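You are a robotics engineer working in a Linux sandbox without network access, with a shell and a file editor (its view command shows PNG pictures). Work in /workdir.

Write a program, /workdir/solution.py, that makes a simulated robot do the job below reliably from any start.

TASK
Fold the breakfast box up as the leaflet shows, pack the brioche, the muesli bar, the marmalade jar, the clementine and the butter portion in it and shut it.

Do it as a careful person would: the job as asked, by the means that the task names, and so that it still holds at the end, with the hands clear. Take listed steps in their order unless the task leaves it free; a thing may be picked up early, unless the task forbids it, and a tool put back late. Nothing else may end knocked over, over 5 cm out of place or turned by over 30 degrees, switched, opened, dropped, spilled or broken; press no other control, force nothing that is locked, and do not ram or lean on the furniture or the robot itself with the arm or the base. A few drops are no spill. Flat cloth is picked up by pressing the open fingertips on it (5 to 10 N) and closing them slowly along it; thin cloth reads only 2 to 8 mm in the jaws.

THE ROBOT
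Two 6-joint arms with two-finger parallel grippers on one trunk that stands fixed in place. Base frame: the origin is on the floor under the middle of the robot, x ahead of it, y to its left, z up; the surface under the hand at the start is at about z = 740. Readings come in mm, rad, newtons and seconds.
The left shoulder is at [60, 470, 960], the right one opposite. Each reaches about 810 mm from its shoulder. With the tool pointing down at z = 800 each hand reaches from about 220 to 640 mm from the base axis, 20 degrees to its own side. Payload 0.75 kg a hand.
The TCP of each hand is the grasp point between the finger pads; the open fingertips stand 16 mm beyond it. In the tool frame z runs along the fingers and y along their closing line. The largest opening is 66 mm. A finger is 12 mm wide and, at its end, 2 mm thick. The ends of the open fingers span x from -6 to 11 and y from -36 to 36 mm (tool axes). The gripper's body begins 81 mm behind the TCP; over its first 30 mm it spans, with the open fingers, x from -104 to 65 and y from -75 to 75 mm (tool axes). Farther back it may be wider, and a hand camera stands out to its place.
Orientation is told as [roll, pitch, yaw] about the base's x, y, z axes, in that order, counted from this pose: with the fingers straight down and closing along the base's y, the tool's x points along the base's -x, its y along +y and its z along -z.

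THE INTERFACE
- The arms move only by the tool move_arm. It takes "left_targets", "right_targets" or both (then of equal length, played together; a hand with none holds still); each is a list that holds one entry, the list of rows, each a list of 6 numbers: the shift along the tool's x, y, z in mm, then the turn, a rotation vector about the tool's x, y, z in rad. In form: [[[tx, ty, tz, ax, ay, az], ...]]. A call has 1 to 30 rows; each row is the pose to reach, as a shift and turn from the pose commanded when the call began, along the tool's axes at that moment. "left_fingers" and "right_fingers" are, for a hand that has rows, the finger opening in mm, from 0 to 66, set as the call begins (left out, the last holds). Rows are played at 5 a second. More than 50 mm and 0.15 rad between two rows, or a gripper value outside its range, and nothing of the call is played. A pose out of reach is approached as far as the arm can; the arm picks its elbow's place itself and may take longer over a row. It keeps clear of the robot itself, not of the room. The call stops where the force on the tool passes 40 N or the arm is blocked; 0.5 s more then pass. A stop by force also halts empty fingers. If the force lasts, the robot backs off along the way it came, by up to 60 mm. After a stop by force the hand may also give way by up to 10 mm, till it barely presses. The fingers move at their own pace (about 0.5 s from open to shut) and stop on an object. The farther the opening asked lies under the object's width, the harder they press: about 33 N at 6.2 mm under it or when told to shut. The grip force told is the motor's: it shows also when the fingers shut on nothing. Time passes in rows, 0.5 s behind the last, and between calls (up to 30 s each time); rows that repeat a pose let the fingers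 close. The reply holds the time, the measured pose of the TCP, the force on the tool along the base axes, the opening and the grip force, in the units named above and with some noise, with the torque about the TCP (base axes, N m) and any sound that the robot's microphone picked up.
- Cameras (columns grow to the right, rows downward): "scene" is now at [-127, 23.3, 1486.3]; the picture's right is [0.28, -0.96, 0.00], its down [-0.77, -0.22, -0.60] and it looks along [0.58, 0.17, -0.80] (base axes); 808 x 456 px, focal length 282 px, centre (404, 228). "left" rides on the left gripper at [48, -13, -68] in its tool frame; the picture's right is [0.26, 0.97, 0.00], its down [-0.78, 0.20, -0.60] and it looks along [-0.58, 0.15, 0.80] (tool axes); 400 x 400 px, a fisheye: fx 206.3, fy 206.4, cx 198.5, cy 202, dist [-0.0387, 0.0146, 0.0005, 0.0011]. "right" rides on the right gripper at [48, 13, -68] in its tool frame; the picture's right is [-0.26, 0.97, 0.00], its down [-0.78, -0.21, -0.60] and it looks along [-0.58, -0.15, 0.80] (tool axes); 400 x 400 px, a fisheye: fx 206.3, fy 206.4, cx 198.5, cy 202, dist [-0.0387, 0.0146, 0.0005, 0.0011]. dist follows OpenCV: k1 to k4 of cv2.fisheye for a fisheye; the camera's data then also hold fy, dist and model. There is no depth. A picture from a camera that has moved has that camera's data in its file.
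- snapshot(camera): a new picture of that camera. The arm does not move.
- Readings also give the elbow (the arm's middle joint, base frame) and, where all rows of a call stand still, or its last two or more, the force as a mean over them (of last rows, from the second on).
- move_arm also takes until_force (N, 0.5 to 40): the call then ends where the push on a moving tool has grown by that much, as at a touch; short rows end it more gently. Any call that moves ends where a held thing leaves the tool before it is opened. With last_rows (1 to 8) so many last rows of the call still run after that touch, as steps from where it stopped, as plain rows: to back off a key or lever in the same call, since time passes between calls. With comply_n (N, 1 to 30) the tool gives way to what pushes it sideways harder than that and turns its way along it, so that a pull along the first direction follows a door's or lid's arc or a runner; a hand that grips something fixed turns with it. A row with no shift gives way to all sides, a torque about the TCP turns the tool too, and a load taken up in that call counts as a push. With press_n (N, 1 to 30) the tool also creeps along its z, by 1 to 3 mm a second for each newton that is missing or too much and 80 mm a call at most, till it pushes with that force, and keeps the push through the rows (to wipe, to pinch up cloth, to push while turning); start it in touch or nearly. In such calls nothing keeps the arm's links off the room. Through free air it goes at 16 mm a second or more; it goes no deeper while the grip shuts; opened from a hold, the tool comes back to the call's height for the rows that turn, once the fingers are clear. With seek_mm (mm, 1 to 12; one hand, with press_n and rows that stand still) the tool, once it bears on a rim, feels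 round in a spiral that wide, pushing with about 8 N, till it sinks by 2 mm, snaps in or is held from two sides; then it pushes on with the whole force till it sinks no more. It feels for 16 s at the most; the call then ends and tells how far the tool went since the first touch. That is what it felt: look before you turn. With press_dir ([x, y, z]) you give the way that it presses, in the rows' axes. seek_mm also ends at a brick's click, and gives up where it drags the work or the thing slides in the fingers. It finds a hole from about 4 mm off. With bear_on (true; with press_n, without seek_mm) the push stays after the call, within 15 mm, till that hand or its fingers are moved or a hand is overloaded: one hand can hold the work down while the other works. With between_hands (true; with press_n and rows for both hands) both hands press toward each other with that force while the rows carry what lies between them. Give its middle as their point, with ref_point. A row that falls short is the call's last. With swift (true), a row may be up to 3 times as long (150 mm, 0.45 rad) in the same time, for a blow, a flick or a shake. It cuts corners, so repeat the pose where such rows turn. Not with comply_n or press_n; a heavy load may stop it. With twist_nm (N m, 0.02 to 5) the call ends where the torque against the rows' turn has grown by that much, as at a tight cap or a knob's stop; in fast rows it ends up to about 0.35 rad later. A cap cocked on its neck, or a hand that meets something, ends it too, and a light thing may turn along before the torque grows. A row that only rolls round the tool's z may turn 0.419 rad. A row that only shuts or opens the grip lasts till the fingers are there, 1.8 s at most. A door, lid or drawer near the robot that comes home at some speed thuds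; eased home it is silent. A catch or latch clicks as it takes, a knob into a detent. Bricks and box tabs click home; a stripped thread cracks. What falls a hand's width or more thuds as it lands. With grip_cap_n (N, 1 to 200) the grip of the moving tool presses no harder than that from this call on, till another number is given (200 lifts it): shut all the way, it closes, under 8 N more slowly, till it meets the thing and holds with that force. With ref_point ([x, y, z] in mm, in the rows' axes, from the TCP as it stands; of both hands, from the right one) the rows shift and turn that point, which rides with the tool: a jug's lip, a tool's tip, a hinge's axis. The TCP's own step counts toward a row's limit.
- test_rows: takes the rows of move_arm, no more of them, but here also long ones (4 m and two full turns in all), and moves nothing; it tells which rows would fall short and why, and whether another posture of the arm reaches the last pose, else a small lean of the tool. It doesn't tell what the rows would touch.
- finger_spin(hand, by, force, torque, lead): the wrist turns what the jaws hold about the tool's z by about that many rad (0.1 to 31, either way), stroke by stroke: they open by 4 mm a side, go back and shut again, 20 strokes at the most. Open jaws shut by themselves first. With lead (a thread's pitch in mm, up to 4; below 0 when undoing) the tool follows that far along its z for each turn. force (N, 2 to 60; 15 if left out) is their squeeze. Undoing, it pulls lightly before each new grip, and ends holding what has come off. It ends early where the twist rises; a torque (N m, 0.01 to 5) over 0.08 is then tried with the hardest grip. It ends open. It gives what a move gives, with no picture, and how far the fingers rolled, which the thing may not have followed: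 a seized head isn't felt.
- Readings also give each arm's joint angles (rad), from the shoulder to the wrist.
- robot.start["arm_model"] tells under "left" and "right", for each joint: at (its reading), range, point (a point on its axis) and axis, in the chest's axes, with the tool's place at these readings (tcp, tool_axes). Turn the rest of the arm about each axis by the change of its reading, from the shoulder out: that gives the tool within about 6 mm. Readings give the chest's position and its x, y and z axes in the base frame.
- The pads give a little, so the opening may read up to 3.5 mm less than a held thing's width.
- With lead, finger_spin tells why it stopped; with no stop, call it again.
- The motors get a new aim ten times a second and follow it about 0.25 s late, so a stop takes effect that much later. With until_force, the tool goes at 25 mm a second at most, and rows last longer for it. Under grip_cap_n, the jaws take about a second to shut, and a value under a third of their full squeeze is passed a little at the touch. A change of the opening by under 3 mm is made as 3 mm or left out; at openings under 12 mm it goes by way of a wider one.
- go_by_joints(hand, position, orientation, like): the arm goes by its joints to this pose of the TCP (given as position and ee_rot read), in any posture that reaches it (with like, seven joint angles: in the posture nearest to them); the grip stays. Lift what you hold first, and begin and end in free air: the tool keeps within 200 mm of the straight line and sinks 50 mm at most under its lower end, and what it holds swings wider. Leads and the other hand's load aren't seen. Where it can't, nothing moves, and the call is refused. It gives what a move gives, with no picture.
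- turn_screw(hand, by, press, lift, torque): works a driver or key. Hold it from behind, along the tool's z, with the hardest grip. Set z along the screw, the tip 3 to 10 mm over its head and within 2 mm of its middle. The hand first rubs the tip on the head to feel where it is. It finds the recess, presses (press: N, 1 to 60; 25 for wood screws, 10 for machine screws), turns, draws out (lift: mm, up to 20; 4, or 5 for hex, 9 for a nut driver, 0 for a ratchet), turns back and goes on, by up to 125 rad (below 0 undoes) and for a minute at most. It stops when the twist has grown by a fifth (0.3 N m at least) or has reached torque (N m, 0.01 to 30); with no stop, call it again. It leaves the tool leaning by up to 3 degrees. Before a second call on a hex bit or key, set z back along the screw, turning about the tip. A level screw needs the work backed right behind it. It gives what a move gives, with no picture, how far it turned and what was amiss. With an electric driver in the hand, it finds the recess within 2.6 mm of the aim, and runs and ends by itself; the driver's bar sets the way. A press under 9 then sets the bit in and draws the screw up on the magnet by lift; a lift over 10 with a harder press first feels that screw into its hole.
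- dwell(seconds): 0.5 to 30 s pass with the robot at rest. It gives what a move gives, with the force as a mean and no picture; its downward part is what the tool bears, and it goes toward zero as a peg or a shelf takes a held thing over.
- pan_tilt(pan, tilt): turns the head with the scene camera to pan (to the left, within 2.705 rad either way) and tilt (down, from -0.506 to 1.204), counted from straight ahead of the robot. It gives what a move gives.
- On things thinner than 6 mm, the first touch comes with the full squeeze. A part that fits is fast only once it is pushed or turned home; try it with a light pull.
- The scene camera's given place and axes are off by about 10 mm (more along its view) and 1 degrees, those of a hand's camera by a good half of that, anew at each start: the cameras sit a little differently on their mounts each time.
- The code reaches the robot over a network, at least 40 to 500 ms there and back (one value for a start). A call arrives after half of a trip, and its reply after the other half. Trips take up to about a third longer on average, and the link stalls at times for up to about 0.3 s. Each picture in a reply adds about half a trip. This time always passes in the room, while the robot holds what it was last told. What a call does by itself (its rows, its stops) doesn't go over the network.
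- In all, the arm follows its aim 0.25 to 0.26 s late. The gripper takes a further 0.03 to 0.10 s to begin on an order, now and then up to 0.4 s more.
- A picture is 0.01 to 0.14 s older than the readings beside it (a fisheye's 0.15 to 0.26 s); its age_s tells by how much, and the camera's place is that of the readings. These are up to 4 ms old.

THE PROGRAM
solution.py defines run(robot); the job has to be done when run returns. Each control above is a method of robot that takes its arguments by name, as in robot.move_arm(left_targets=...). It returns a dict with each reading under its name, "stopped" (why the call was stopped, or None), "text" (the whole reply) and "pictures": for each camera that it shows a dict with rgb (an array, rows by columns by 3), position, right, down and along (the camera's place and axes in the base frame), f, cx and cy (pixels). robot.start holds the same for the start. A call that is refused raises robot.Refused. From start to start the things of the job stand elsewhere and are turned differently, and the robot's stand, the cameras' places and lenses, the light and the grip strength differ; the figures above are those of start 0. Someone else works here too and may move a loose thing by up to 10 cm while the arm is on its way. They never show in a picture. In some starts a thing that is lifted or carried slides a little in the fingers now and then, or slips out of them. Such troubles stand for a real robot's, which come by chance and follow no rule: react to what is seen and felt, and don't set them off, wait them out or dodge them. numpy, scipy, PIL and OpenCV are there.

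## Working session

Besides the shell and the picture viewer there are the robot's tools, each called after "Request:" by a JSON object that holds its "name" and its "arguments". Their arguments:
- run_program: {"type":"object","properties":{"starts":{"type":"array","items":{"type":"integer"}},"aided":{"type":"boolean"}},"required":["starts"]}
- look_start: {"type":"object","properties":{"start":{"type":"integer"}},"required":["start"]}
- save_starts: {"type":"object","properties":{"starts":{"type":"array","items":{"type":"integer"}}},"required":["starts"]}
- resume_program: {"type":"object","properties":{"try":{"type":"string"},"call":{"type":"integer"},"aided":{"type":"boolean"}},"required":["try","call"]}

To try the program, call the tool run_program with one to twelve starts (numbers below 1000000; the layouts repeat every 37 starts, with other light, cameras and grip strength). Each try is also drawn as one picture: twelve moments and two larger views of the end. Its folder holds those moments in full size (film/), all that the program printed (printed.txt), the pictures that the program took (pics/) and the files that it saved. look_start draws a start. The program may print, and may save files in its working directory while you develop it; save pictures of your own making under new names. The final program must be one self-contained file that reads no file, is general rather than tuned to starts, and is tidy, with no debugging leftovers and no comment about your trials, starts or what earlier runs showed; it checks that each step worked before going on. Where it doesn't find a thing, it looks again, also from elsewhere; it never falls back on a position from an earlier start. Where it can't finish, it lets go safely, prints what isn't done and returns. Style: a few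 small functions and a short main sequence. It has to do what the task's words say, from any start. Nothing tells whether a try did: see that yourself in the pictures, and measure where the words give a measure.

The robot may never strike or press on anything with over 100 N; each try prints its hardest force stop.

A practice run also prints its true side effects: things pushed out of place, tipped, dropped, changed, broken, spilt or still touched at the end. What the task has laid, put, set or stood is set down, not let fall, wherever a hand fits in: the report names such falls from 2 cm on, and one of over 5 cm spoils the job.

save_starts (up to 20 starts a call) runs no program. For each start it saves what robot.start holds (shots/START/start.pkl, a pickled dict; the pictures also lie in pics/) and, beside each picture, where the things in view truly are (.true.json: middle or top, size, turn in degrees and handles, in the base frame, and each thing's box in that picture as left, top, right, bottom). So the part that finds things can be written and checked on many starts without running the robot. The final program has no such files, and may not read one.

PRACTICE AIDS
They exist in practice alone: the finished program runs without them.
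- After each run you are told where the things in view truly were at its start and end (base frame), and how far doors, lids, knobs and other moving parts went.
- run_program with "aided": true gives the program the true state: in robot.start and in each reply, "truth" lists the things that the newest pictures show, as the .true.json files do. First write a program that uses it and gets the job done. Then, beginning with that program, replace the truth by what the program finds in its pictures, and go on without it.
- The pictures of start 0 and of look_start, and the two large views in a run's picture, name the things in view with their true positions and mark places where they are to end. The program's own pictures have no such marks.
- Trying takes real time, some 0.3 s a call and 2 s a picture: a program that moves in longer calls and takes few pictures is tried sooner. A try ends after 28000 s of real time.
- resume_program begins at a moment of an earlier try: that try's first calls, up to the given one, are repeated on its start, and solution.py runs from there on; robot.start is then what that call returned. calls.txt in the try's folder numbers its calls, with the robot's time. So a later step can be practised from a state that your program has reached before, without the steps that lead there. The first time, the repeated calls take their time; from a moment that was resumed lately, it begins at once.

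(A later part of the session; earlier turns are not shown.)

```bash
cd /workdir && cat dev/p8_job.py dev/dbg.py dev/aid.py dev/e55.py dev/e54.py dev/p2b_food.py
```

```text
# ---------------------------------------------------------------- the job

def outlooks(arm, target):
    """Varied poses of a hand, well above the table, from which its camera sees the target."""
    way = (target - arm.shoulder)[:2]
    far = np.clip(np.linalg.norm(way) - 30, 420, 610)
    for radius, swing, height, tilt, roll in ((280, 0, 290, (far - 400) / 7, 0), (far - 40, 14, 200, 20, -85),
                                              (far, 0, 110, 25, -20), (far - 40, -12, 200, 20, 60), (far, 0, 230, 45, 145)):
        p = arm.shoulder[:2] + radius * rz(swing * DEG)[:2, :2] @ unit(way)
        yield reaching(arm, (min(p[0], 460), p[1], TABLE + height), tilt) @ pose(R=rz(-roll * DEG))


class Job:
    """The robot and what it knows of the room and the box."""

    def __init__(self, robot):
        self.body, self.room, self.box, self.head = Body(robot), None, None, None

    def view(self, arm=None):
        if arm is None:
            return View(self.body.picture("scene"), self.head)
        self.body.wait(0.5)
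        return View(self.body.picture(arm.name), arm.forward(arm.q + arm.offsets) @ arm.mount)

    def look(self, arm, ranges={}):
        self.box = track(self.box, [self.view(arm), self.view()], ranges)

    def seek(self, food, view, others, middle=(480, 80), span=400):
        """Looks for a food on the table, where the box and these others aren't. Tells whether it is seen."""
        def vacant(points):
            x, y, _ = apply(inv(self.room.table), points).T
            around = (points + grid((-15, 15), (-15, 15), [food.slab[2] / 2])[:, None]).reshape(-1, 3)
            in_sight = np.isinf(first_hit(self.box.frames(), view.frame[:3, 3], around)).reshape(4, -1).sum(0) > 2
            return in_sight & (x > 0) & (x < TABLE_SIZE[0]) & (y < TABLE_SIZE[1]) & (self.room.gap(points) > 0) & (nearest(others, points) > 8)
        frame, clearness = find_food(food, view, vacant, middle, span); dbg_food(self, food, view, frame, clearness)
        if clearness > 0.28:
            food.frame = frame
        return clearness > 0.28

    def locate_food(self, views):
        """Finds the food that isn't packed yet in as many of these views as it takes."""
        found = []
        for view in views:
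            for food in self.room.loose:
                if food not in found and self.seek(food, view, found):
                    found.append(food)
            if len(found) == len(self.room.loose):
                break
        return found

    def overviews(self):
        """Views of the table: by the head, and then by the hands from ever new places."""
        yield self.view()
        for arm, target in ((self.body.left, (350, 100, TABLE)), (self.body.right, (500, -100, TABLE))):
            for T in outlooks(arm, target):
                self.body.travel(arm, raised(T, 40), 66)
                view = self.view(arm)
                self.body.retire(arm)
                yield view

    def survey(self):
        body = self.body
        body.play({arm: arm.swing([drawn_up(arm.goal), drawn_up(np.eye(6)[0] * 0.15)]) for arm in body.arms}, free=True)
        for pan in (-0.1, -0.5, 0.3):
            body.robot.pan_tilt(pan=pan, tilt=0.85)
            body.wait(0.5)
            scene = self.view()
            blank, clearness = find_blank(scene)
            if clearness > 0.12:
                break
        else:
            raise Trouble("the blank is not to be seen")
        shots = {arm: [] for arm in body.arms}
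        for arm in body.arms:
            for T in outlooks(arm, apply(blank, (0, 40, 0))):
                body.play({arm: arm.swing([arm.joints_for(T)])}, {arm: 66}, True)
                shots[arm].append((self.view(arm), arm.q, arm.opening))
            body.retire(arm)
        self.box, counts = calibrate(scene, blank, shots); self.shots = shots; self.scene = scene
        self.head, self.room = scene.frame, Room(find_leaflet(scene), find_table(scene))
        self.locate_food([scene] + [shot[0] for shot in shots[body.left]])

# ---- debugging aids
import pickle, json
np.set_printoptions(suppress=True, precision=1, linewidth=200)
SHORT = {'left side':'far','right side':'near','left front ear':'farFE','right front ear':'nearFE','left back ear':'farBE','right back ear':'nearBE','front wall':'front','wall top':'top','inner wall':'inner','back wall':'back','lid':'lid','left lid wing':'farW','right lid wing':'nearW','lid flap':'flap'}
def tbox(truth):
    t = [t for t in truth if t['name'] == 'breakfast box'][0]
    B = pose((t['centre'][0], t['centre'][1], 740), rz((t['yaw'] - 180) * DEG))
    H = {SHORT[x['name'][14:]]: x for x in truth if x['name'][14:] in SHORT}
    P = [((0, 0), t['centre'])] + [(FLAT[k], x['centre']) for k, x in H.items() if k in FLAT and x['centre'][2] < 746]
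    if len(P) > 2:
        f = lambda d: np.r_[np.concatenate([(apply(B @ pose((d[0], d[1], 0), rz(d[2] * DEG)), (*p, 0)) - c)[:2] for p, c in P]), d[2]]
        d = least_squares(f, np.zeros(3), loss='cauchy').x
        B = B @ pose((d[0], d[1], 0), rz(d[2] * DEG))
    return B
FLAT = dict(far=(130.5, 0), near=(-130.5, 0), front=(0, 125.6), back=(0, -125.6), lid=(0, -246.1), flap=(0, -362.7))
def tang(b, k): return ([t['now'] for t in b.reply['truth'] if SHORT.get(t['name'][14:]) == k] + [np.nan])[0]
_seen = {}
def tstate(truth):
    o = ''
    for t in truth or []:
        n = t['name'][14:]
        if t['name'] == 'breakfast box': o += f"box{[int(c) for c in t['centre']]} {(t['yaw'])%360-180:.0f} t{t['tilt']} "
        if n in SHORT and abs(t['now'] - _seen.get(n, 0)) > 1.5: _seen[n] = t['now']; o += f"{SHORT[n]}={t['now']:.0f} "
    return o
def say(b, tag, arm, B):
    r = b.reply; x = [l for l in r['text'].split('\n') if not l.startswith(('left_', 'right_', 'chest', 'head', 'time_s', 'left joints', 'right joints', 'stops so'))]
    print(f"{tag:8s} tip{apply(inv(B), arm.tip[:3, 3])} aim{apply(inv(B), arm.aim[:3, 3])} F{(B[:3,:3].T @ arm.force).round(0)} o{arm.opening} g{r[arm.name + '_finger_force']} | {tstate(r.get('truth'))}", *x)
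def felt(a):
    e = a.joints(a.told) - a.q - a.lead(a.goal); w = 1 / np.array([3, 20, 10, 4, 4, 4])
    A = np.array([a.strain_for(a.q, f) for f in np.eye(3)]).T
    return np.linalg.lstsq(A * w[:, None], e * w, rcond=None)[0]
OFFS = {12: ([-33.8, -2.0, -6.0, 65.3, 43.7, -36.2], [-6.7, -14.1, 17.2, 44.0, -31.2, -35.6]), 26: ([11.8,12.7,-10.5,-54.2,12.2,-47.0], [-7.0,1.6,-10.9,19.2,18.9,-8.0])}
def setup(robot, n):
    b = Body(Counting(robot)); b.left.offsets, b.right.offsets = np.array(OFFS[n]) / 1000
    return b, b.left, b.right
_play = Body.play
def _play2(self, *a, **k):
    ok = _play(self, *a, **k)
    if not ok: print('  !!', *[l[:160] for l in self.reply['text'].split('\n') if 'reach' in l or 'stopped' in l])
    return ok
Body.play = _play2
LONG = dict(farFE='far front ear', nearFE='near front ear', farBE='far back ear', nearBE='near back ear', farW='far wing', nearW='near wing')
_ang = {}; _last = [None]
def truebox(b, look=None):
    tr = b.robot.snapshot(camera=look)['truth'] if look else b.reply['truth']
    _last[0] = tr
    for t in tr:
        k = SHORT.get(t['name'][14:])
        if k: _ang[LONG.get(k, k)] = t['now']
    return Box(tbox(tr), {**dict.fromkeys(PANELS, 0.0), **_ang})
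def rp(b, tag, arm):
    e = arm.tip[:3, 3] - arm.aim[:3, 3]
    snd = [l for l in b.reply['text'].split('\n') if 'heard' in l]
    print(tag, f"e{e.round().astype(int)} F{arm.force.round().astype(int)} o{arm.opening:.0f}", tstate(b.reply.get('truth')), *snd)
NCALL = [0]
class Counting:
    def __init__(s, r): s.r = r
    def __getattr__(s, k):
        v = getattr(s.r, k)
        if k in ('start', 'Refused'): return v
        NCALL[0] += 1; return v

import time
SIZES = {'brioche': (115, 52, 34), 'muesli bar': (115, 33, 18), 'marmalade jar': (40, 40, 40), 'clementine': (52, 52, 38), 'butter portion': (44, 32, 16)}
class TF:
    def __init__(s, t): s.frame, s.size = pose(t['centre'], rz(t['yaw'] * DEG)), np.array(SIZES[t['name']], float)
_best = Room.best_frame
def _best2(self, box, tasks, turns):
    t = time.time(); F = _best(self, box, tasks, turns); B = Box(F, box.angles)
    print('frame', place_of(F).round(), 'foot %.1f' % self.footing(box, F[None])[0], [float(round(max(self.ease(a, p(B)) for p in ps), 1)) for a, *ps in tasks], '%.0fs' % (time.time() - t))
    return F
Room.best_frame = _best2
def adopt(arm, T, force):
    T = T @ max(FLIPS, key=lambda f: (T @ f)[:3, 0] @ arm.tip[:3, 0])
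    q = arm.joints_for(T); arm.rows([(q, arm.strain_for(q, force))]); return T
import builtins, traceback, copy
LOG = []; _out = []
def logto():
    f = open('log.txt', 'w', buffering=1); globals()['print'] = lambda *a, **k: builtins.print(*a, file=f, **k)
def pack_view(v):
    return dict({k: x for k, x in v.lens.items() if k != 'rgb'}, png=cv2.imencode('.png', np.asarray(v.lens['rgb']))[1]), v.frame
def unpack_view(p): return View(dict(p[0], rgb=cv2.imdecode(p[0]['png'], 1)), p[1])
_truths = []
def _picture(self, camera):
    r = self.robot.snapshot(camera=camera); _truths.append(r.get('truth') or []); return r['pictures'][camera]
Body.picture = _picture
def true_now(job):
    tr = list({t['name']: t for t in sum(_truths[-2:], [])}.values())
    for t in tr:
        k = SHORT.get(t['name'][14:])
        if k: _ang[LONG.get(k, k)] = t['now']
    F = job.gauge @ tbox(tr) if any(t['name'] == 'breakfast box' for t in tr) else job.box.frame
    return tr, Box(F, {**dict.fromkeys(PANELS, 0.0), **_ang})
_look = Job.look; _view = Job.view; _views = []
def _view2(self, *a, **k):
    v = _view(self, *a, **k); _views.append(v); del _views[:-2]; return v
Job.view = _view2
AIDED = [False]
def _look2(job, arm, *a, **k):
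    pred = (job.box.frame, dict(job.box.angles)); _look(job, arm, *a, **k)
    if not _truths[-1]: return print('  look', NCALL[0], place_of(job.box.frame), {n: round(x) for n, x in job.box.angles.items() if abs(x - pred[1][n]) > 2})
    tr, box = true_now(job); vis = {LONG.get(SHORT[t['name'][14:]], SHORT[t['name'][14:]]) for t in tr if t['name'][14:] in SHORT}
    LOG.append(dict(n=NCALL[0], arm=arm.name, views=[pack_view(v) for v in _views], pred=pred, args=a, true=(box.frame, dict(box.angles)), got=(job.box.frame, dict(job.box.angles)), truth=tr))
    dp = place_of(job.box.frame) - place_of(box.frame); da = {n: (round(job.box.angles[n]), round(box.angles[n])) for n in vis if n not in ('top', 'inner') and abs(job.box.angles[n] - box.angles[n]) > 3}
    print('  look', NCALL[0], tstate(tr), *(['ERR', dp, da] if da or (abs(dp) > (3, 3, 1)).any() else []))
    if AIDED[0]: job.box = box
Job.look = _look2
MARKS = {}
def mark(job, name):
    print('==', name, NCALL[0], 't=%.0f' % job.body.reply['time_s'])
    MARKS[name] = copy.deepcopy(dict(n=NCALL[0], arms=[vars(a) for a in job.body.arms], box=(job.box.frame, job.box.angles), head=job.head, gauge=job.gauge, ang=_ang,
                       room=(job.room.leaflet, job.room.table), food={f.name: (f.frame, f.packed) for f in job.room.food}))
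def restore(robot, blob):
    import base64; s = min(pickle.loads(base64.b64decode(blob)), key=lambda s: sum(np.abs(a['reading'][:3, 3] - robot.start[a['name'] + '_position']).sum() for a in s['arms'])); job = Job(Counting(robot)); NCALL[0] = s['n']
    for a, v in zip(job.body.arms, s['arms']): vars(a).update(v); a.read(robot.start)
    job.box, job.head, job.gauge, job.room = Box(*s['box']), s['head'], s['gauge'], Room(*s['room']); _ang.update(s['ang'])
    for f in job.room.food:
        F, p = s['food'].get(f.name, (None, False)); f.frame, f.packed = (F, p) if isinstance(p, bool) else (lying(place_of(F)), False)
    return job
def begin(robot):
    logto()
    if 'STATE' in globals(): return restore(robot, STATE)
    job = Job(Counting(robot)); job.survey(); job.gauge = np.eye(4)
    job.truth0 = tr = list({t['name']: t for t in sum(_truths, [])}.values())
    if tr:
        job.gauge = job.box.frame @ inv(tbox(tr))
        print('cal', place_of(job.box.frame) - place_of(tbox(tr)), *[(a.offsets * 1000).round() for a in job.body.arms], place_of(job.room.leaflet), place_of(job.room.table))
    return job
def steps(job, *ss):
    try:
        for step in ss: mark(job, step.__name__); step(job)
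        mark(job, 'end')
    except Exception:
        print(traceback.format_exc()[-700:])
    d = dict(log=LOG, flog=FLOG, marks=MARKS, cal=[(a.offsets, a.mount) for a in job.body.arms], head=job.head, room=(job.room.leaflet, job.room.table), gauge=job.gauge)
    if hasattr(job, 'shots'): d.update(survey=[pack_view(job.scene)] + [pack_view(s[0]) for a in job.shots for s in job.shots[a]], qs=[s[1:] for a in job.shots for s in job.shots[a]], truth0=job.truth0)
    pickle.dump(d, open('log.pkl', 'wb'))
def st(job, tag, arm):
    if not job.body.reply.get('truth'): return rp(job.body, tag, arm)
    b = job.body; tr = b.reply['truth']; C = inv(Box(job.gauge @ tbox(tr)).crease('front'))
    h = apply(C, apply(arm.tip, [(0, s * arm.opening / 2, 0) for s in (-1, 1)])); h = h[np.argsort(-h[:, 0])]
    print(tag, 'out', h[0, ::2].round(), 'in', h[1, ::2].round(), 'o%.0f' % arm.opening, 'e', (C[:3, :3] @ (arm.tip - arm.aim)[:3, 3]).round(), 'F', C[:3, :3] @ felt(arm), 'box', apply(C, job.box.crease('front')[:3, 3])[:2].round(),
          *['%s%.0f' % (k[0] + k[-2:] * ('E' in k), tang(b, k)) for k in ('front', 'top', 'inner', 'far', 'farFE', 'near', 'nearFE')], *[l for l in b.reply['text'].split('\n') if 'heard' in l])
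FLOG = []
def dbg_food(job, food, view, frame, c):
    t = [t for t in _truths[-1] + (sum(_truths, []) if NCALL[0] < 40 else []) if t['name'] == food.name]; e = None
    if t:
        e = place_of(frame) - place_of(getattr(job, 'gauge', np.eye(4)) @ pose(t[0]['centre'], rz(t[0]['yaw'] * DEG))); e[2] = 0 if food.round else (e[2] + 90) % 180 - 90
    if not FLOG or FLOG[-1]['id'] != (id(view), NCALL[0]): FLOG.append(dict(id=(id(view), NCALL[0]), n=NCALL[0], view=pack_view(view), truth=_truths[-1], box=(job.box.frame, dict(job.box.angles)), name=food.name))
    if not view.distant or c < 0.35 or (t and np.abs(e).max() > 10): print('  food', NCALL[0], food.name[:4], 'S' if view.distant else 'H', '%.2f' % c, place_of(frame).round() if e is None else e)
def fp(job, tag, arm, food):
    t = [t for t in job.body.reply.get('truth') or [] if t['name'] == food.name]; o = ''
    if t: c = apply(job.gauge, t[0]['centre']); o = 'hand%s box%s yaw%.0f tilt%s' % (apply(inv(arm.tip), c).round(), apply(inv(job.box.frame), c).round(), (t[0]['yaw'] - place_of(job.box.frame)[2] + 90) % 180 - 90, t[0]['tilt'])
    rp(job.body, '%s %s g%.1f' % (tag, o, job.body.reply[arm.name + '_finger_force']), arm)
def run(robot):
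    steps(begin(robot), raise_sides, fold_ears, fold_front, raise_back, fold_lid_edges, pack, shut_lid)
def run(robot):
    steps(begin(robot), pack, shut_lid)


# ---------------------------------------------------------------- the food
# A colour is log(red / green) + i log(green / blue), with the table taken as grey.

CRUST, GREEN, GOLD, ORANGE, YELLOW, BLUE = 0.28 + 0.42j, -0.4 + 0.28j, 0.15 + 0.52j, 0.46 + 0.82j, 0.08 + 0.38j, -0.17 - 0.15j


def slab_gap(points, length, width, height, corner):
    """How far points lie outside a slab with round corners; negative inside it."""
    q = np.abs(points[..., :2]) - (length / 2 - corner, width / 2 - corner)
    return np.maximum(np.linalg.norm(np.maximum(q, 0), axis=-1) + np.minimum(q.max(-1), 0) - corner, points[..., 2] - height)


class Food:
    """A thing to pack: its slab, its place in the box, how it is gripped, and its coloured patches (slab, colours)."""

    def __init__(self, name, slab, slot, grip_height, squeeze, *patches):
        self.name, self.slab, self.slot, self.patches = name, slab, slot, patches
        self.grip_height, self.squeeze, self.round = grip_height, squeeze, slab[0] == slab[1]
        self.frame, self.fetched, self.packed = None, False, False

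    def gap(self, points):
        return slab_gap(apply(inv(self.frame), points), *self.slab)


def nearest(foods, points):
    """How far points lie from the nearest of these foods that has been seen."""
    return np.min([np.full(points.shape[:-1], 500)] + [food.gap(points) for food in foods if food.frame is not None], 0)


def breakfast():
    return [Food("muesli bar", (115, 33, 18, 2), (-6, 1, 0), 6, 4, ((115, 35, 9, 2), [GREEN])),
            Food("butter portion", (44, 32, 16, 2), (64, -38, 90), 6, 3, ((46, 36, 9, 2), [YELLOW, BLUE]), ((44, 15, 15, 2), [BLUE])),
            Food("clementine", (52, 52, 38, 26), (-43, 50, 0), 11, 4, ((52, 52, 19, 26), [ORANGE])),
            Food("marmalade jar", (40, 40, 40, 20), (42, 48, 0), 14, 9, ((39, 39, 38, 19), [GOLD])),
            Food("brioche", (115, 52, 34, 10), (-18, -59, 0), 11, 3, ((84, 46, 16, 19), [CRUST]))]
```

```bash
cd /workdir && for s in 0 1 2 4 5 6; do echo "### $s"; awk '/^== fold_ears/{exit} {print}' runs/104_start$s/log.txt | grep -vE '^(pinch|roll |cal|  food)' | cut -c1-150 | head -48; done
```

```text
### 0
== raise_sides 36 t=60
frame [ 365. -200.  -31.] foot 1.0 [2.0, 2.8] 0s
  look 41 box[353, -138, 741] -31 t0 
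  look 47 box[361, -185, 742] -30 t0 
frame [ 362. -187.  -30.] foot 0.9 [1.9, 2.9] 0s
  look 52 box[361, -185, 742] -30 t0 
  look 62 box[366, -179, 742] -30 t0 farBE=25 
frame [ 367. -182.  -30.] foot 0.9 [3.2, 3.5, 1.8] 1s
  look 66 box[366, -179, 742] -30 t0 
  look 74 box[362, -178, 742] -31 t0 farBE=20 far=28 
== flatten far 74 t=148
poke e[-1  3  0] F[-5 -2  6] o0 box[362, -178, 742] -31 t0 farBE=-1 far=16 
  look 82 box[362, -178, 742] -31 t0 far=22 farBE=8 
rolled e[0 1 1] F[-4 -4 19] o49 box[362, -177, 741] -31 t0 far=74 
  look 92 box[362, -177, 742] -31 t0 far=38 
  look 96 box[362, -177, 742] -31 t0 
rolled e[-1  1  1] F[-3 -2 15] o41 box[362, -174, 741] -30 t0 far=88 
  look 105 box[362, -174, 742] -30 t0 far=47 
  look 109 box[362, -174, 742] -30 t0 
shut e[0 0 2] F[ 8  6 -3] o4 box[354, -170, 742] -30 t0 far=76 
low e[ 1 -3 -3] F[-2 -6 19] o16 box[353, -171, 741] -30 t0 far=138 farFE=-3 farBE=-3 
  look 119 box[344, -165, 742] -29 t0 far=77 farFE=-0 
  look 123 box[344, -165, 742] -29 t0 
shut e[-1  1  0] F[ 8  6 -3] o2 box[344, -163, 742] -29 t0 far=87 
low e[ 6 -4 -1] F[ 2 -3 19] o16 box[343, -164, 741] -30 t0 far=140 farFE=-7 farBE=-7 
  look 133 box[333, -158, 742] -29 t0 far=82 farBE=-3 
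frame [ 425. -220.    0.] foot 1.1 [1.8, 1.8] 1s
  look 138 box[333, -158, 742] -29 t0 
  look 145 box[421, -214, 742] 0 t0  ERR [-1.4 -3.  -0.2] {}
frame [ 421. -220.   -0.] foot 1.1 [1.6, 1.5] 1s
  look 150 box[421, -214, 742] 0 t0 
  look 160 box[425, -207, 742] 0 t0 nearBE=25 far=80 
frame [ 425. -209.    0.] foot 1.0 [1.8, 1.9, 1.8] 1s
  look 165 box[425, -207, 742] 0 t0 
  look 173 box[432, -203, 742] 0 t0 nearBE=22 near=28  ERR [-0.8  0.9 -0.1] {'near': (21, 28)}
== flatten near 173 t=380
poke e[1 2 2] F[2 2 8] o0 box[432, -203, 744] 0 t1 nearBE=-1 near=11 
  look 182 box[432, -203, 742] 0 t0 near=20 nearBE=8  ERR [-0.6 -3.2 -0. ] {'near': (17, 20), 'far': (77, 80)}
rolled e[1 1 0] F[-7 -7 16] o50 box[434, -201, 741] 0 t0 near=70 
  look 193 box[434, -202, 742] 0 t0 near=37  ERR [-0.9 -2.3 -0.1] {'near': (32, 37)}
  look 197 box[434, -202, 742] 0 t0  ERR [ 0.9 -3.  -0.3] {'near': (32, 37)}
rolled e[ 1 -4  0] F[-8 -9 20] o43 box[432, -201, 741] 0 t0 near=91 
  look 206 box[440, -200, 742] 0 t0 near=49  ERR [ 0.6 -1.9  0.1] {'near': (45, 49)}
  look 210 box[440, -200, 742] 0 t0  ERR [ 1.7 -4.   0. ] {'near': (45, 49)}
rolled e[ 2 -1  0] F[-10  -9  20] o34 box[440, -198, 742] -1 t0 near=102 
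  look 219 box[448, -198, 742] -1 t0 near=58 
  look 223 box[448, -198, 742] -1 t0 
shut e[0 0 0] F[-5 -4  3] o4 box[451, -195, 741] -1 t0 near=81 
### 1
== raise_sides 36 t=62
frame [ 453. -146.  -11.] foot 1.0 [2.2, 3.5] 0s
  look 41 box[452, -145, 741] -11 t0 
  look 51 box[450, -150, 742] -10 t0 
  look 55 box[450, -150, 742] -10 t0 
  look 65 box[450, -153, 742] -10 t0 nearFE=32 
frame [ 425. -260.    0.] foot 1.7 [1.8, 2.4, 1.0] 1s
  look 70 box[450, -153, 742] -10 t0 
  look 77 box[422, -259, 742] 0 t0 
frame [ 424. -260.    0.] foot 1.7 [1.8, 2.4, 1.0] 1s
  look 82 box[422, -259, 742] 0 t0 
  look 90 box[428, -257, 742] -1 t0 nearFE=25 near=27  ERR [-0.5 -0.8 -0. ] {'near': (23, 27)}
== flatten near 90 t=192
poke e[ 2 -1  2] F[ 2 -1  6] o0 box[427, -257, 742] -1 t0 nearFE=-1 near=15 
  look 99 box[427, -257, 742] -1 t0 near=21 nearFE=10  ERR [-0.   2.3 -0.1] {'near front ear': (6, 10)}
rolled e[0 1 1] F[-11  -8  21] o50 box[427, -256, 741] -1 t0 near=72 
  look 109 box[429, -256, 742] -1 t0 near=36  ERR [-0.  -0.1 -0.1] {'near': (31, 36), 'near front ear': (6, 10)}
  look 113 box[429, -256, 742] -1 t0  ERR [ 0.8 -0.2  0. ] {'near front ear': (6, 10)}
rolled e[ 1 -1  0] F[-9 -6 18] o43 box[429, -255, 741] -1 t0 near=88 
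  look 122 box[434, -255, 742] -2 t0 near=48  ERR [ 0.2 -0.6 -0.1] {'near front ear': (6, 10)}
  look 127 box[434, -255, 742] -2 t0  ERR [ 1.3 -3.3 -0.1] {'near': (45, 48), 'near front ear': (6, 10)}
shut e[1 0 0] F[-3 -3  2] o2 box[438, -253, 741] -2 t0 near=86 
low e[ 3  2 -7] F[-4 -1 18] o17 box[454, -253, 741] -3 t0 near=138 nearBE=-4 nearFE=-3 
  look 137 box[464, -259, 742] -5 t0 near=65 nearBE=-1 nearFE=7 
  look 141 box[464, -259, 742] -5 t0 
shut e[ 0  1 -1] F[-4 -2  1] o2 box[465, -256, 743] -4 t1 near=87 
low e[ 2  4 -7] F[-3 -2 19] o17 box[481, -257, 741] -6 t0 near=140 nearBE=-6 nearFE=-6 
  look 151 box[485, -257, 742] -5 t0 near=77 nearBE=0 nearFE=-3 
  look 155 box[485, -257, 742] -5 t0 
shut e[ 0  0 -1] F[-4 -2  1] o2 box[486, -256, 743] -5 t1 near=87 
low e[ 2  4 -4] F[-12  -6  20] o17 box[496, -255, 741] -6 t0 near=142 nearBE=-11 nearFE=-13 
  look 165 box[502, -256, 742] -6 t0 near=81 nearBE=-9 nearFE=-4 
Traceback (most recent call last):
  File "solution.py", line 1645, in steps
    for step in ss: mark(job, step.__name__); step(job)
                                              ~~~~^^^^^
  File "solution.py", line 1050, in raise_sides
    crease_side(job, side)
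    ~~~~~~~~~~~^^^^^^^^^^^
  File "solution.py", line 1034, in crease_side
    raise Trouble(f"the {side} side doesn't stay up")
<run_path>.Trouble: the near side doesn't stay up

### 2
== raise_sides 36 t=55
frame [ 347. -171.    1.] foot 1.0 [1.2, 3.5] 0s
  look 40 box[338, -170, 741] 1 t0 
  look 50 box[339, -162, 742] 1 t0 farBE=26 
frame [ 347. -162.    1.] foot 1.0 [2.3, 2.8, 1.3] 1s
  look 55 box[339, -162, 742] 1 t0 
  look 63 box[331, -159, 741] 0 t0 farBE=21 far=28 
== flatten far 63 t=116
poke e[-1  2  1] F[-7 -3  8] o0 box[332, -159, 742] 0 t0 farBE=-1 far=13 
  look 71 box[332, -159, 742] 0 t0 far=22 farBE=8 
rolled e[0 1 3] F[-4 -2 19] o49 box[332, -159, 741] 0 t0 far=73 
  look 81 box[332, -160, 742] 1 t0 far=39 
  look 85 box[332, -160, 742] 1 t0 
rolled e[2 3 1] F[-4 -3 18] o39 box[335, -158, 741] 1 t0 far=92 
  look 94 box[331, -158, 742] 1 t0 far=51 
  look 98 box[331, -158, 742] 1 t0 
shut e[1 2 2] F[ 8  6 -2] o2 box[331, -157, 741] 1 t0 far=86 
low e[8 2 2] F[ 5  2 16] o16 box[335, -158, 741] 0 t0 far=140 farFE=-7 farBE=-7 
  look 108 box[323, -159, 742] 2 t0 far=85 farBE=-3 
frame [ 410. -180.   14.] foot 1.1 [1.1, 1.6] 2s
  look 113 box[323, -159, 742] 2 t0  ERR [-0.4 -3.1 -0. ] {}
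  look 120 box[400, -175, 742] 13 t0  ERR [-0.  -5.7  0.1] {}
frame [ 409. -182.   13.] foot 1.1 [1.0, 1.1] 2s
  look 125 box[400, -175, 742] 13 t0 
  !! stopped in row 9 (right hand): the force on the tool passed its limit at 46 N (the readings are from after the stop); the commanded pose is now t
  look 135 box[399, -169, 742] 13 t0 
  look 139 box[399, -169, 742] 13 t0 
  !! stopped in row 9 (right hand): the force on the tool passed its limit at 44 N (the readings are from after the stop); the commanded pose is now t
  look 149 box[396, -162, 742] 13 t0 far=84 
  look 153 box[396, -162, 742] 13 t0 
  look 163 box[393, -157, 742] 13 t0 nearBE=26 
frame [ 410. -180.   14.] foot 1.1 [1.1, 1.7, 2.1] 1s
  look 168 box[393, -157, 742] 13 t0 
  look 175 box[400, -178, 742] 14 t0 
frame [ 408. -178.   14.] foot 1.1 [0.9, 1.7, 2.1] 1s
  look 180 box[400, -178, 742] 14 t0 
  look 188 box[408, -171, 742] 14 t0 nearBE=22 near=28  ERR [-2.2 -1.7  0.1] {'near': (20, 28), 'near back ear': (27, 22)}
== flatten near 188 t=388
poke e[-1  3  2] F[2 2 8] o0 box[407, -172, 751] 14 t5 nearBE=-0 back=2 near=10 
  look 198 box[406, -172, 742] 14 t0 near=19 nearBE=9 back=-0 
rolled e[0 0 2] F[-11 -11  23] o50 box[405, -171, 741] 15 t0 near=70 
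  look 208 box[408, -170, 742] 15 t0 near=38  ERR [-0.9 -3.2 -0.1] {'near': (32, 38)}
  look 212 box[408, -170, 742] 15 t0  ERR [ 0.8 -2.3 -0.2] {'near': (33, 38)}
rolled e[ 3 -1  1] F[-9 -8 21] o42 box[405, -171, 741] 15 t0 near=92 
  look 221 box[414, -168, 742] 14 t0 near=50  ERR [ 1.1 -2.7 -0.1] {'near': (46, 50), 'near back ear': (6, 9)}
  look 225 box[414, -168, 742] 14 t0  ERR [ 1.5 -2.3 -0. ] {'near': (47, 50), 'near back ear': (6, 9)}
shut e[2 0 0] F[-2 -4  3] o2 box[418, -165, 741] 14 t0 near=86 
low e[ 1  2 -1] F[-16 -12  28] o18 box[419, -163, 741] 13 t0 near=143 nearBE=-13 nearFE=-12 
### 4
== raise_sides 36 t=66
frame [ 455. -160.   11.] foot 1.2 [2.7, 3.1] 0s
  look 41 box[487, -150, 741] 11 t0 
  look 47 box[466, -162, 742] 11 t0 
frame [ 455. -160.   11.] foot 1.2 [2.7, 3.1] 0s
  look 51 box[466, -162, 742] 11 t0 
  look 57 box[460, -165, 742] 11 t0 
frame [ 459. -162.   11.] foot 1.0 [2.7, 3.1] 0s
  look 61 box[460, -165, 742] 11 t0 
  look 71 box[460, -167, 742] 12 t0 nearFE=10 
  look 75 box[460, -167, 742] 12 t0 
  look 85 box[455, -176, 742] 11 t0 nearFE=32 
frame [ 455. -260.   21.] foot 2.0 [2.1, 1.7, 1.1] 1s
  look 90 box[455, -176, 742] 11 t0 
  look 97 box[456, -263, 742] 21 t0 
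frame [ 455. -260.   21.] foot 2.0 [2.1, 1.7, 1.1] 1s
  look 101 box[456, -263, 742] 21 t0 
  look 109 box[462, -260, 742] 20 t0 nearFE=27 near=28  ERR [ 1.2 -2.3  0.1] {'near': (20, 28)}
== flatten near 109 t=228
poke e[ 1 -1  2] F[ 1 -1  9] o0 box[462, -260, 742] 20 t0 nearFE=-1 near=12 
  look 119 box[461, -261, 742] 20 t0 near=20 nearFE=10  ERR [ 2.1 -2.3 -0. ] {'near front ear': (6, 10)}
rolled e[-1  1  0] F[-12  -6  18] o50 box[462, -260, 741] 21 t0 near=71 
  look 130 box[464, -260, 741] 21 t0 near=38  ERR [ 1.6 -2.4 -0.1] {'near front ear': (6, 10), 'near': (31, 38)}
  look 134 box[464, -260, 741] 21 t0  ERR [ 4.4 -4.3 -0.3] {'near front ear': (6, 10), 'near': (32, 38)}
rolled e[ 0 -2  0] F[-10  -6  18] o44 box[462, -260, 741] 21 t0 near=88 
  look 143 box[467, -259, 741] 21 t0 near=49  ERR [ 3.4 -3.9 -0.2] {'near front ear': (6, 10), 'near': (43, 49)}
  look 147 box[467, -259, 741] 21 t0  ERR [ 3.  -2.6 -0.2] {'near front ear': (6, 10)}
rolled e[ 0 -1  0] F[-13  -8  20] o36 box[463, -259, 742] 21 t0 near=101 
  look 156 box[469, -258, 742] 20 t0 near=57  ERR [ 2.1 -2.1 -0.3] {'near front ear': (6, 10)}
  look 160 box[469, -258, 742] 20 t0  ERR [ 2.7 -2.3 -0.3] {'near front ear': (6, 10)}
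shut e[-1 -1 -2] F[-6 -2  1] o3 box[470, -257, 742] 20 t0 near=85 
low e[ 2  1 -4] F[-14  -7  23] o18 box[478, -254, 741] 19 t0 near=143 nearBE=-12 nearFE=-13 
  look 170 box[485, -253, 742] 19 t0 near=83 nearFE=-4 
frame [ 485. -200.   14.] foot -0.0 [-4.5, 3.2] 1s
  look 175 box[485, -253, 742] 19 t0 
  look 182 box[487, -208, 742] 14 t0 
frame [ 486. -202.   14.] foot -0.1 [-4.5, 2.8] 1s
  look 187 box[487, -208, 742] 14 t0 
  !! right hand out of reach, approached as far as the arm can: row 1 (row 1: joint 2, 6 at its end (1 is at the shoulder); short by 9.0 mm and 0.035 
  !! right hand out of reach, approached as far as the arm can: row 1 (row 1: joint 2, 6 at its end (1 is at the shoulder); short by 12.0 mm and 0.035
  !! right hand out of reach, approached as far as the arm can: row 2 (row 2: joint 2, 6 at its end (1 is at the shoulder); short by 11.0 mm and 0.052
  !! right hand out of reach, approached as far as the arm can: row 7 (row 7: joint 2 at its end (1 is at the shoulder); short by 5.0 mm and 0.052 rad
  look 197 box[476, -203, 742] 16 t0 
  look 201 box[476, -203, 742] 16 t0 
  !! right hand out of reach, approached as far as the arm can: row 1 (row 1: joint 6 at its end (1 is at the shoulder); short by 10.0 mm and 0.017 ra
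  !! right hand out of reach, approached as far as the arm can: row 8 (row 8: joint 6 at its end (1 is at the shoulder); short by 5.0 mm and 0.017 rad
  !! right hand out of reach, approached as far as the arm can: row 2 (row 2: joint 2, 6 at its end (1 is at the shoulder); short by 13.0 mm and 0.017
  !! right hand out of reach, approached as far as the arm can: row 2 (row 2: joint 2, 6 at its end (1 is at the shoulder); short by 7.0 mm and 0.017 
### 5
== raise_sides 36 t=56
frame [ 335. -320.    1.] foot 1.1 [2.8, 2.2] 0s
  look 41 box[334, -258, 741] 1 t0 
  look 47 box[338, -302, 742] 1 t0 
frame [ 338. -302.    1.] foot 1.0 [2.6, 2.3] 0s
  look 51 box[338, -302, 742] 1 t0 
  look 61 box[338, -303, 742] 1 t0 farBE=24 
frame [ 365. -320.  -35.] foot 1.1 [2.3, 2.7, 1.0] 1s
  look 66 box[338, -303, 742] 1 t0 
  look 73 box[361, -319, 742] -35 t0 
frame [ 361. -319.  -34.] foot 1.0 [2.3, 2.7, 1.0] 1s
  look 77 box[361, -319, 742] -35 t0 
  look 85 box[359, -314, 742] -37 t0 farBE=20 far=27 
== flatten far 85 t=154
poke e[-1  4  1] F[-5  1  7] o0 box[359, -315, 742] -37 t0 farBE=-1 far=14 
  look 93 box[359, -315, 742] -37 t0 far=21 farBE=8 
rolled e[-1  1  2] F[-6  0 22] o49 box[358, -314, 741] -37 t0 far=72 
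  look 103 box[360, -314, 742] -36 t0 far=37 
  look 107 box[360, -314, 742] -36 t0 
rolled e[0 2 0] F[-4 -1 20] o39 box[363, -315, 741] -36 t0 far=94 
  look 116 box[358, -314, 742] -35 t0 far=52 
  look 120 box[358, -314, 742] -35 t0 
shut e[-1  2 -2] F[ 6  2 -1] o2 box[356, -312, 741] -35 t0 far=85 
low e[-3 -2 -8] F[ 1 -3 12] o13 box[330, -301, 741] -31 t0 far=125 farBE=1 
  look 130 box[335, -299, 742] -32 t0 far=64 farBE=8 
  look 134 box[335, -299, 742] -32 t0 
shut e[-1  0 -2] F[ 5  2 -4] o2 box[335, -297, 742] -32 t0 far=87 
low e[ 0 -4 -7] F[ 1 -2 17] o16 box[322, -293, 741] -31 t0 far=136 farFE=-3 farBE=-3 
  look 144 box[318, -287, 742] -31 t0 far=74 farFE=-1 farBE=5 
  look 148 box[318, -287, 742] -31 t0 
shut e[ 0 -1 -1] F[ 6  2 -3] o2 box[318, -288, 743] -31 t1 far=86 
low e[ 0 -4 -7] F[ 3 -2 15] o15 box[304, -282, 741] -30 t0 far=137 farFE=-3 farBE=-2 
  look 158 box[302, -278, 742] -31 t0 far=74 farFE=-1 farBE=5 
Traceback (most recent call last):
  File "solution.py", line 1645, in steps
    for step in ss: mark(job, step.__name__); step(job)
                                              ~~~~^^^^^
  File "solution.py", line 1050, in raise_sides
    crease_side(job, side)
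    ~~~~~~~~~~~^^^^^^^^^^^
  File "solution.py", line 1034, in crease_side
    raise Trouble(f"the {side} side doesn't stay up")
<run_path>.Trouble: the far side doesn't stay up

### 6
== raise_sides 36 t=60
frame [ 320. -240.  -42.] foot 0.7 [1.7, 0.9] 0s
  look 41 box[347, -245, 741] -42 t0 
  look 47 box[326, -242, 742] -42 t0 
frame [ 320. -240.  -42.] foot 0.7 [1.7, 0.9] 0s
  look 51 box[326, -242, 742] -42 t0 
  look 57 box[323, -240, 741] -42 t0 
frame [ 320. -240.  -42.] foot 0.7 [1.7, 0.9] 0s
  look 61 box[323, -240, 741] -42 t0 
  look 67 box[321, -240, 742] -42 t0 
  look 71 box[321, -240, 742] -42 t0 
  look 81 box[330, -237, 741] -42 t0 farBE=25 
frame [ 320. -260.  -35.] foot 1.0 [2.7, 3.2, 1.3] 1s
  look 86 box[330, -237, 741] -42 t0 
  look 93 box[318, -254, 742] -35 t0 
frame [ 319. -258.  -35.] foot 1.0 [2.7, 3.2, 1.3] 0s
  look 97 box[318, -254, 742] -35 t0 
  look 105 box[317, -252, 742] -37 t0 farBE=21 far=28 
== flatten far 105 t=195
poke e[-1  2  0] F[-4 -1  6] o0 box[317, -252, 742] -37 t0 farBE=-1 far=16 
  look 113 box[317, -252, 742] -37 t0 far=22 farBE=8 
rolled e[-1  0  0] F[-6 -2 19] o49 box[316, -251, 741] -37 t0 far=75 
  look 123 box[317, -251, 742] -36 t0 far=39 
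  look 127 box[317, -251, 742] -36 t0 
rolled e[-2  1 -1] F[-6 -3 17] o40 box[317, -250, 741] -36 t0 far=93 
  look 136 box[317, -250, 742] -36 t0 far=51 
  look 140 box[317, -250, 742] -36 t0 
shut e[-1  1  1] F[3 0 1] o3 box[311, -245, 741] -35 t0 far=81 
low e[ 6 -3 -1] F[ 0 -6 22] o18 box[318, -250, 741] -37 t0 far=141 farFE=-8 farBE=-8 
  look 150 box[307, -244, 742] -35 t0 far=86 farFE=-9 farBE=-3 
frame [ 410. -340.    0.] foot 1.3 [0.9, 1.0] 1s
  look 155 box[307, -244, 742] -35 t0 
  look 162 box[408, -335, 742] -1 t0 far=85 
frame [ 411. -336.   -1.] foot 1.0 [1.0, 0.7] 1s
  look 167 box[408, -335, 742] -1 t0 
  look 177 box[404, -339, 742] -2 t0 nearFE=27 
frame [ 410. -340.    0.] foot 1.3 [1.0, 2.2, 0.9] 0s
  look 181 box[404, -339, 742] -2 t0 
  look 188 box[407, -339, 742] -1 t0 
frame [ 409. -342.   -1.] foot 1.2 [0.9, 2.2, 0.9] 1s
  look 192 box[407, -339, 742] -1 t0 
  look 200 box[412, -338, 742] -2 t0 nearFE=24 near=28 
== flatten near 200 t=406
poke e[ 2 -2  1] F[ 0 -1  7] o0 box[412, -337, 742] -1 t0 nearFE=-1 near=16 
  look 208 box[411, -338, 742] -1 t0 near=22 nearFE=8 
rolled e[-1 -1  0] F[-10  -5  21] o50 box[411, -337, 741] -1 t0 near=73 
  look 218 box[412, -337, 742] -1 t0 near=38  ERR [1.  0.4 0.1] {'near': (34, 38)}
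  look 222 box[412, -337, 742] -1 t0 
```

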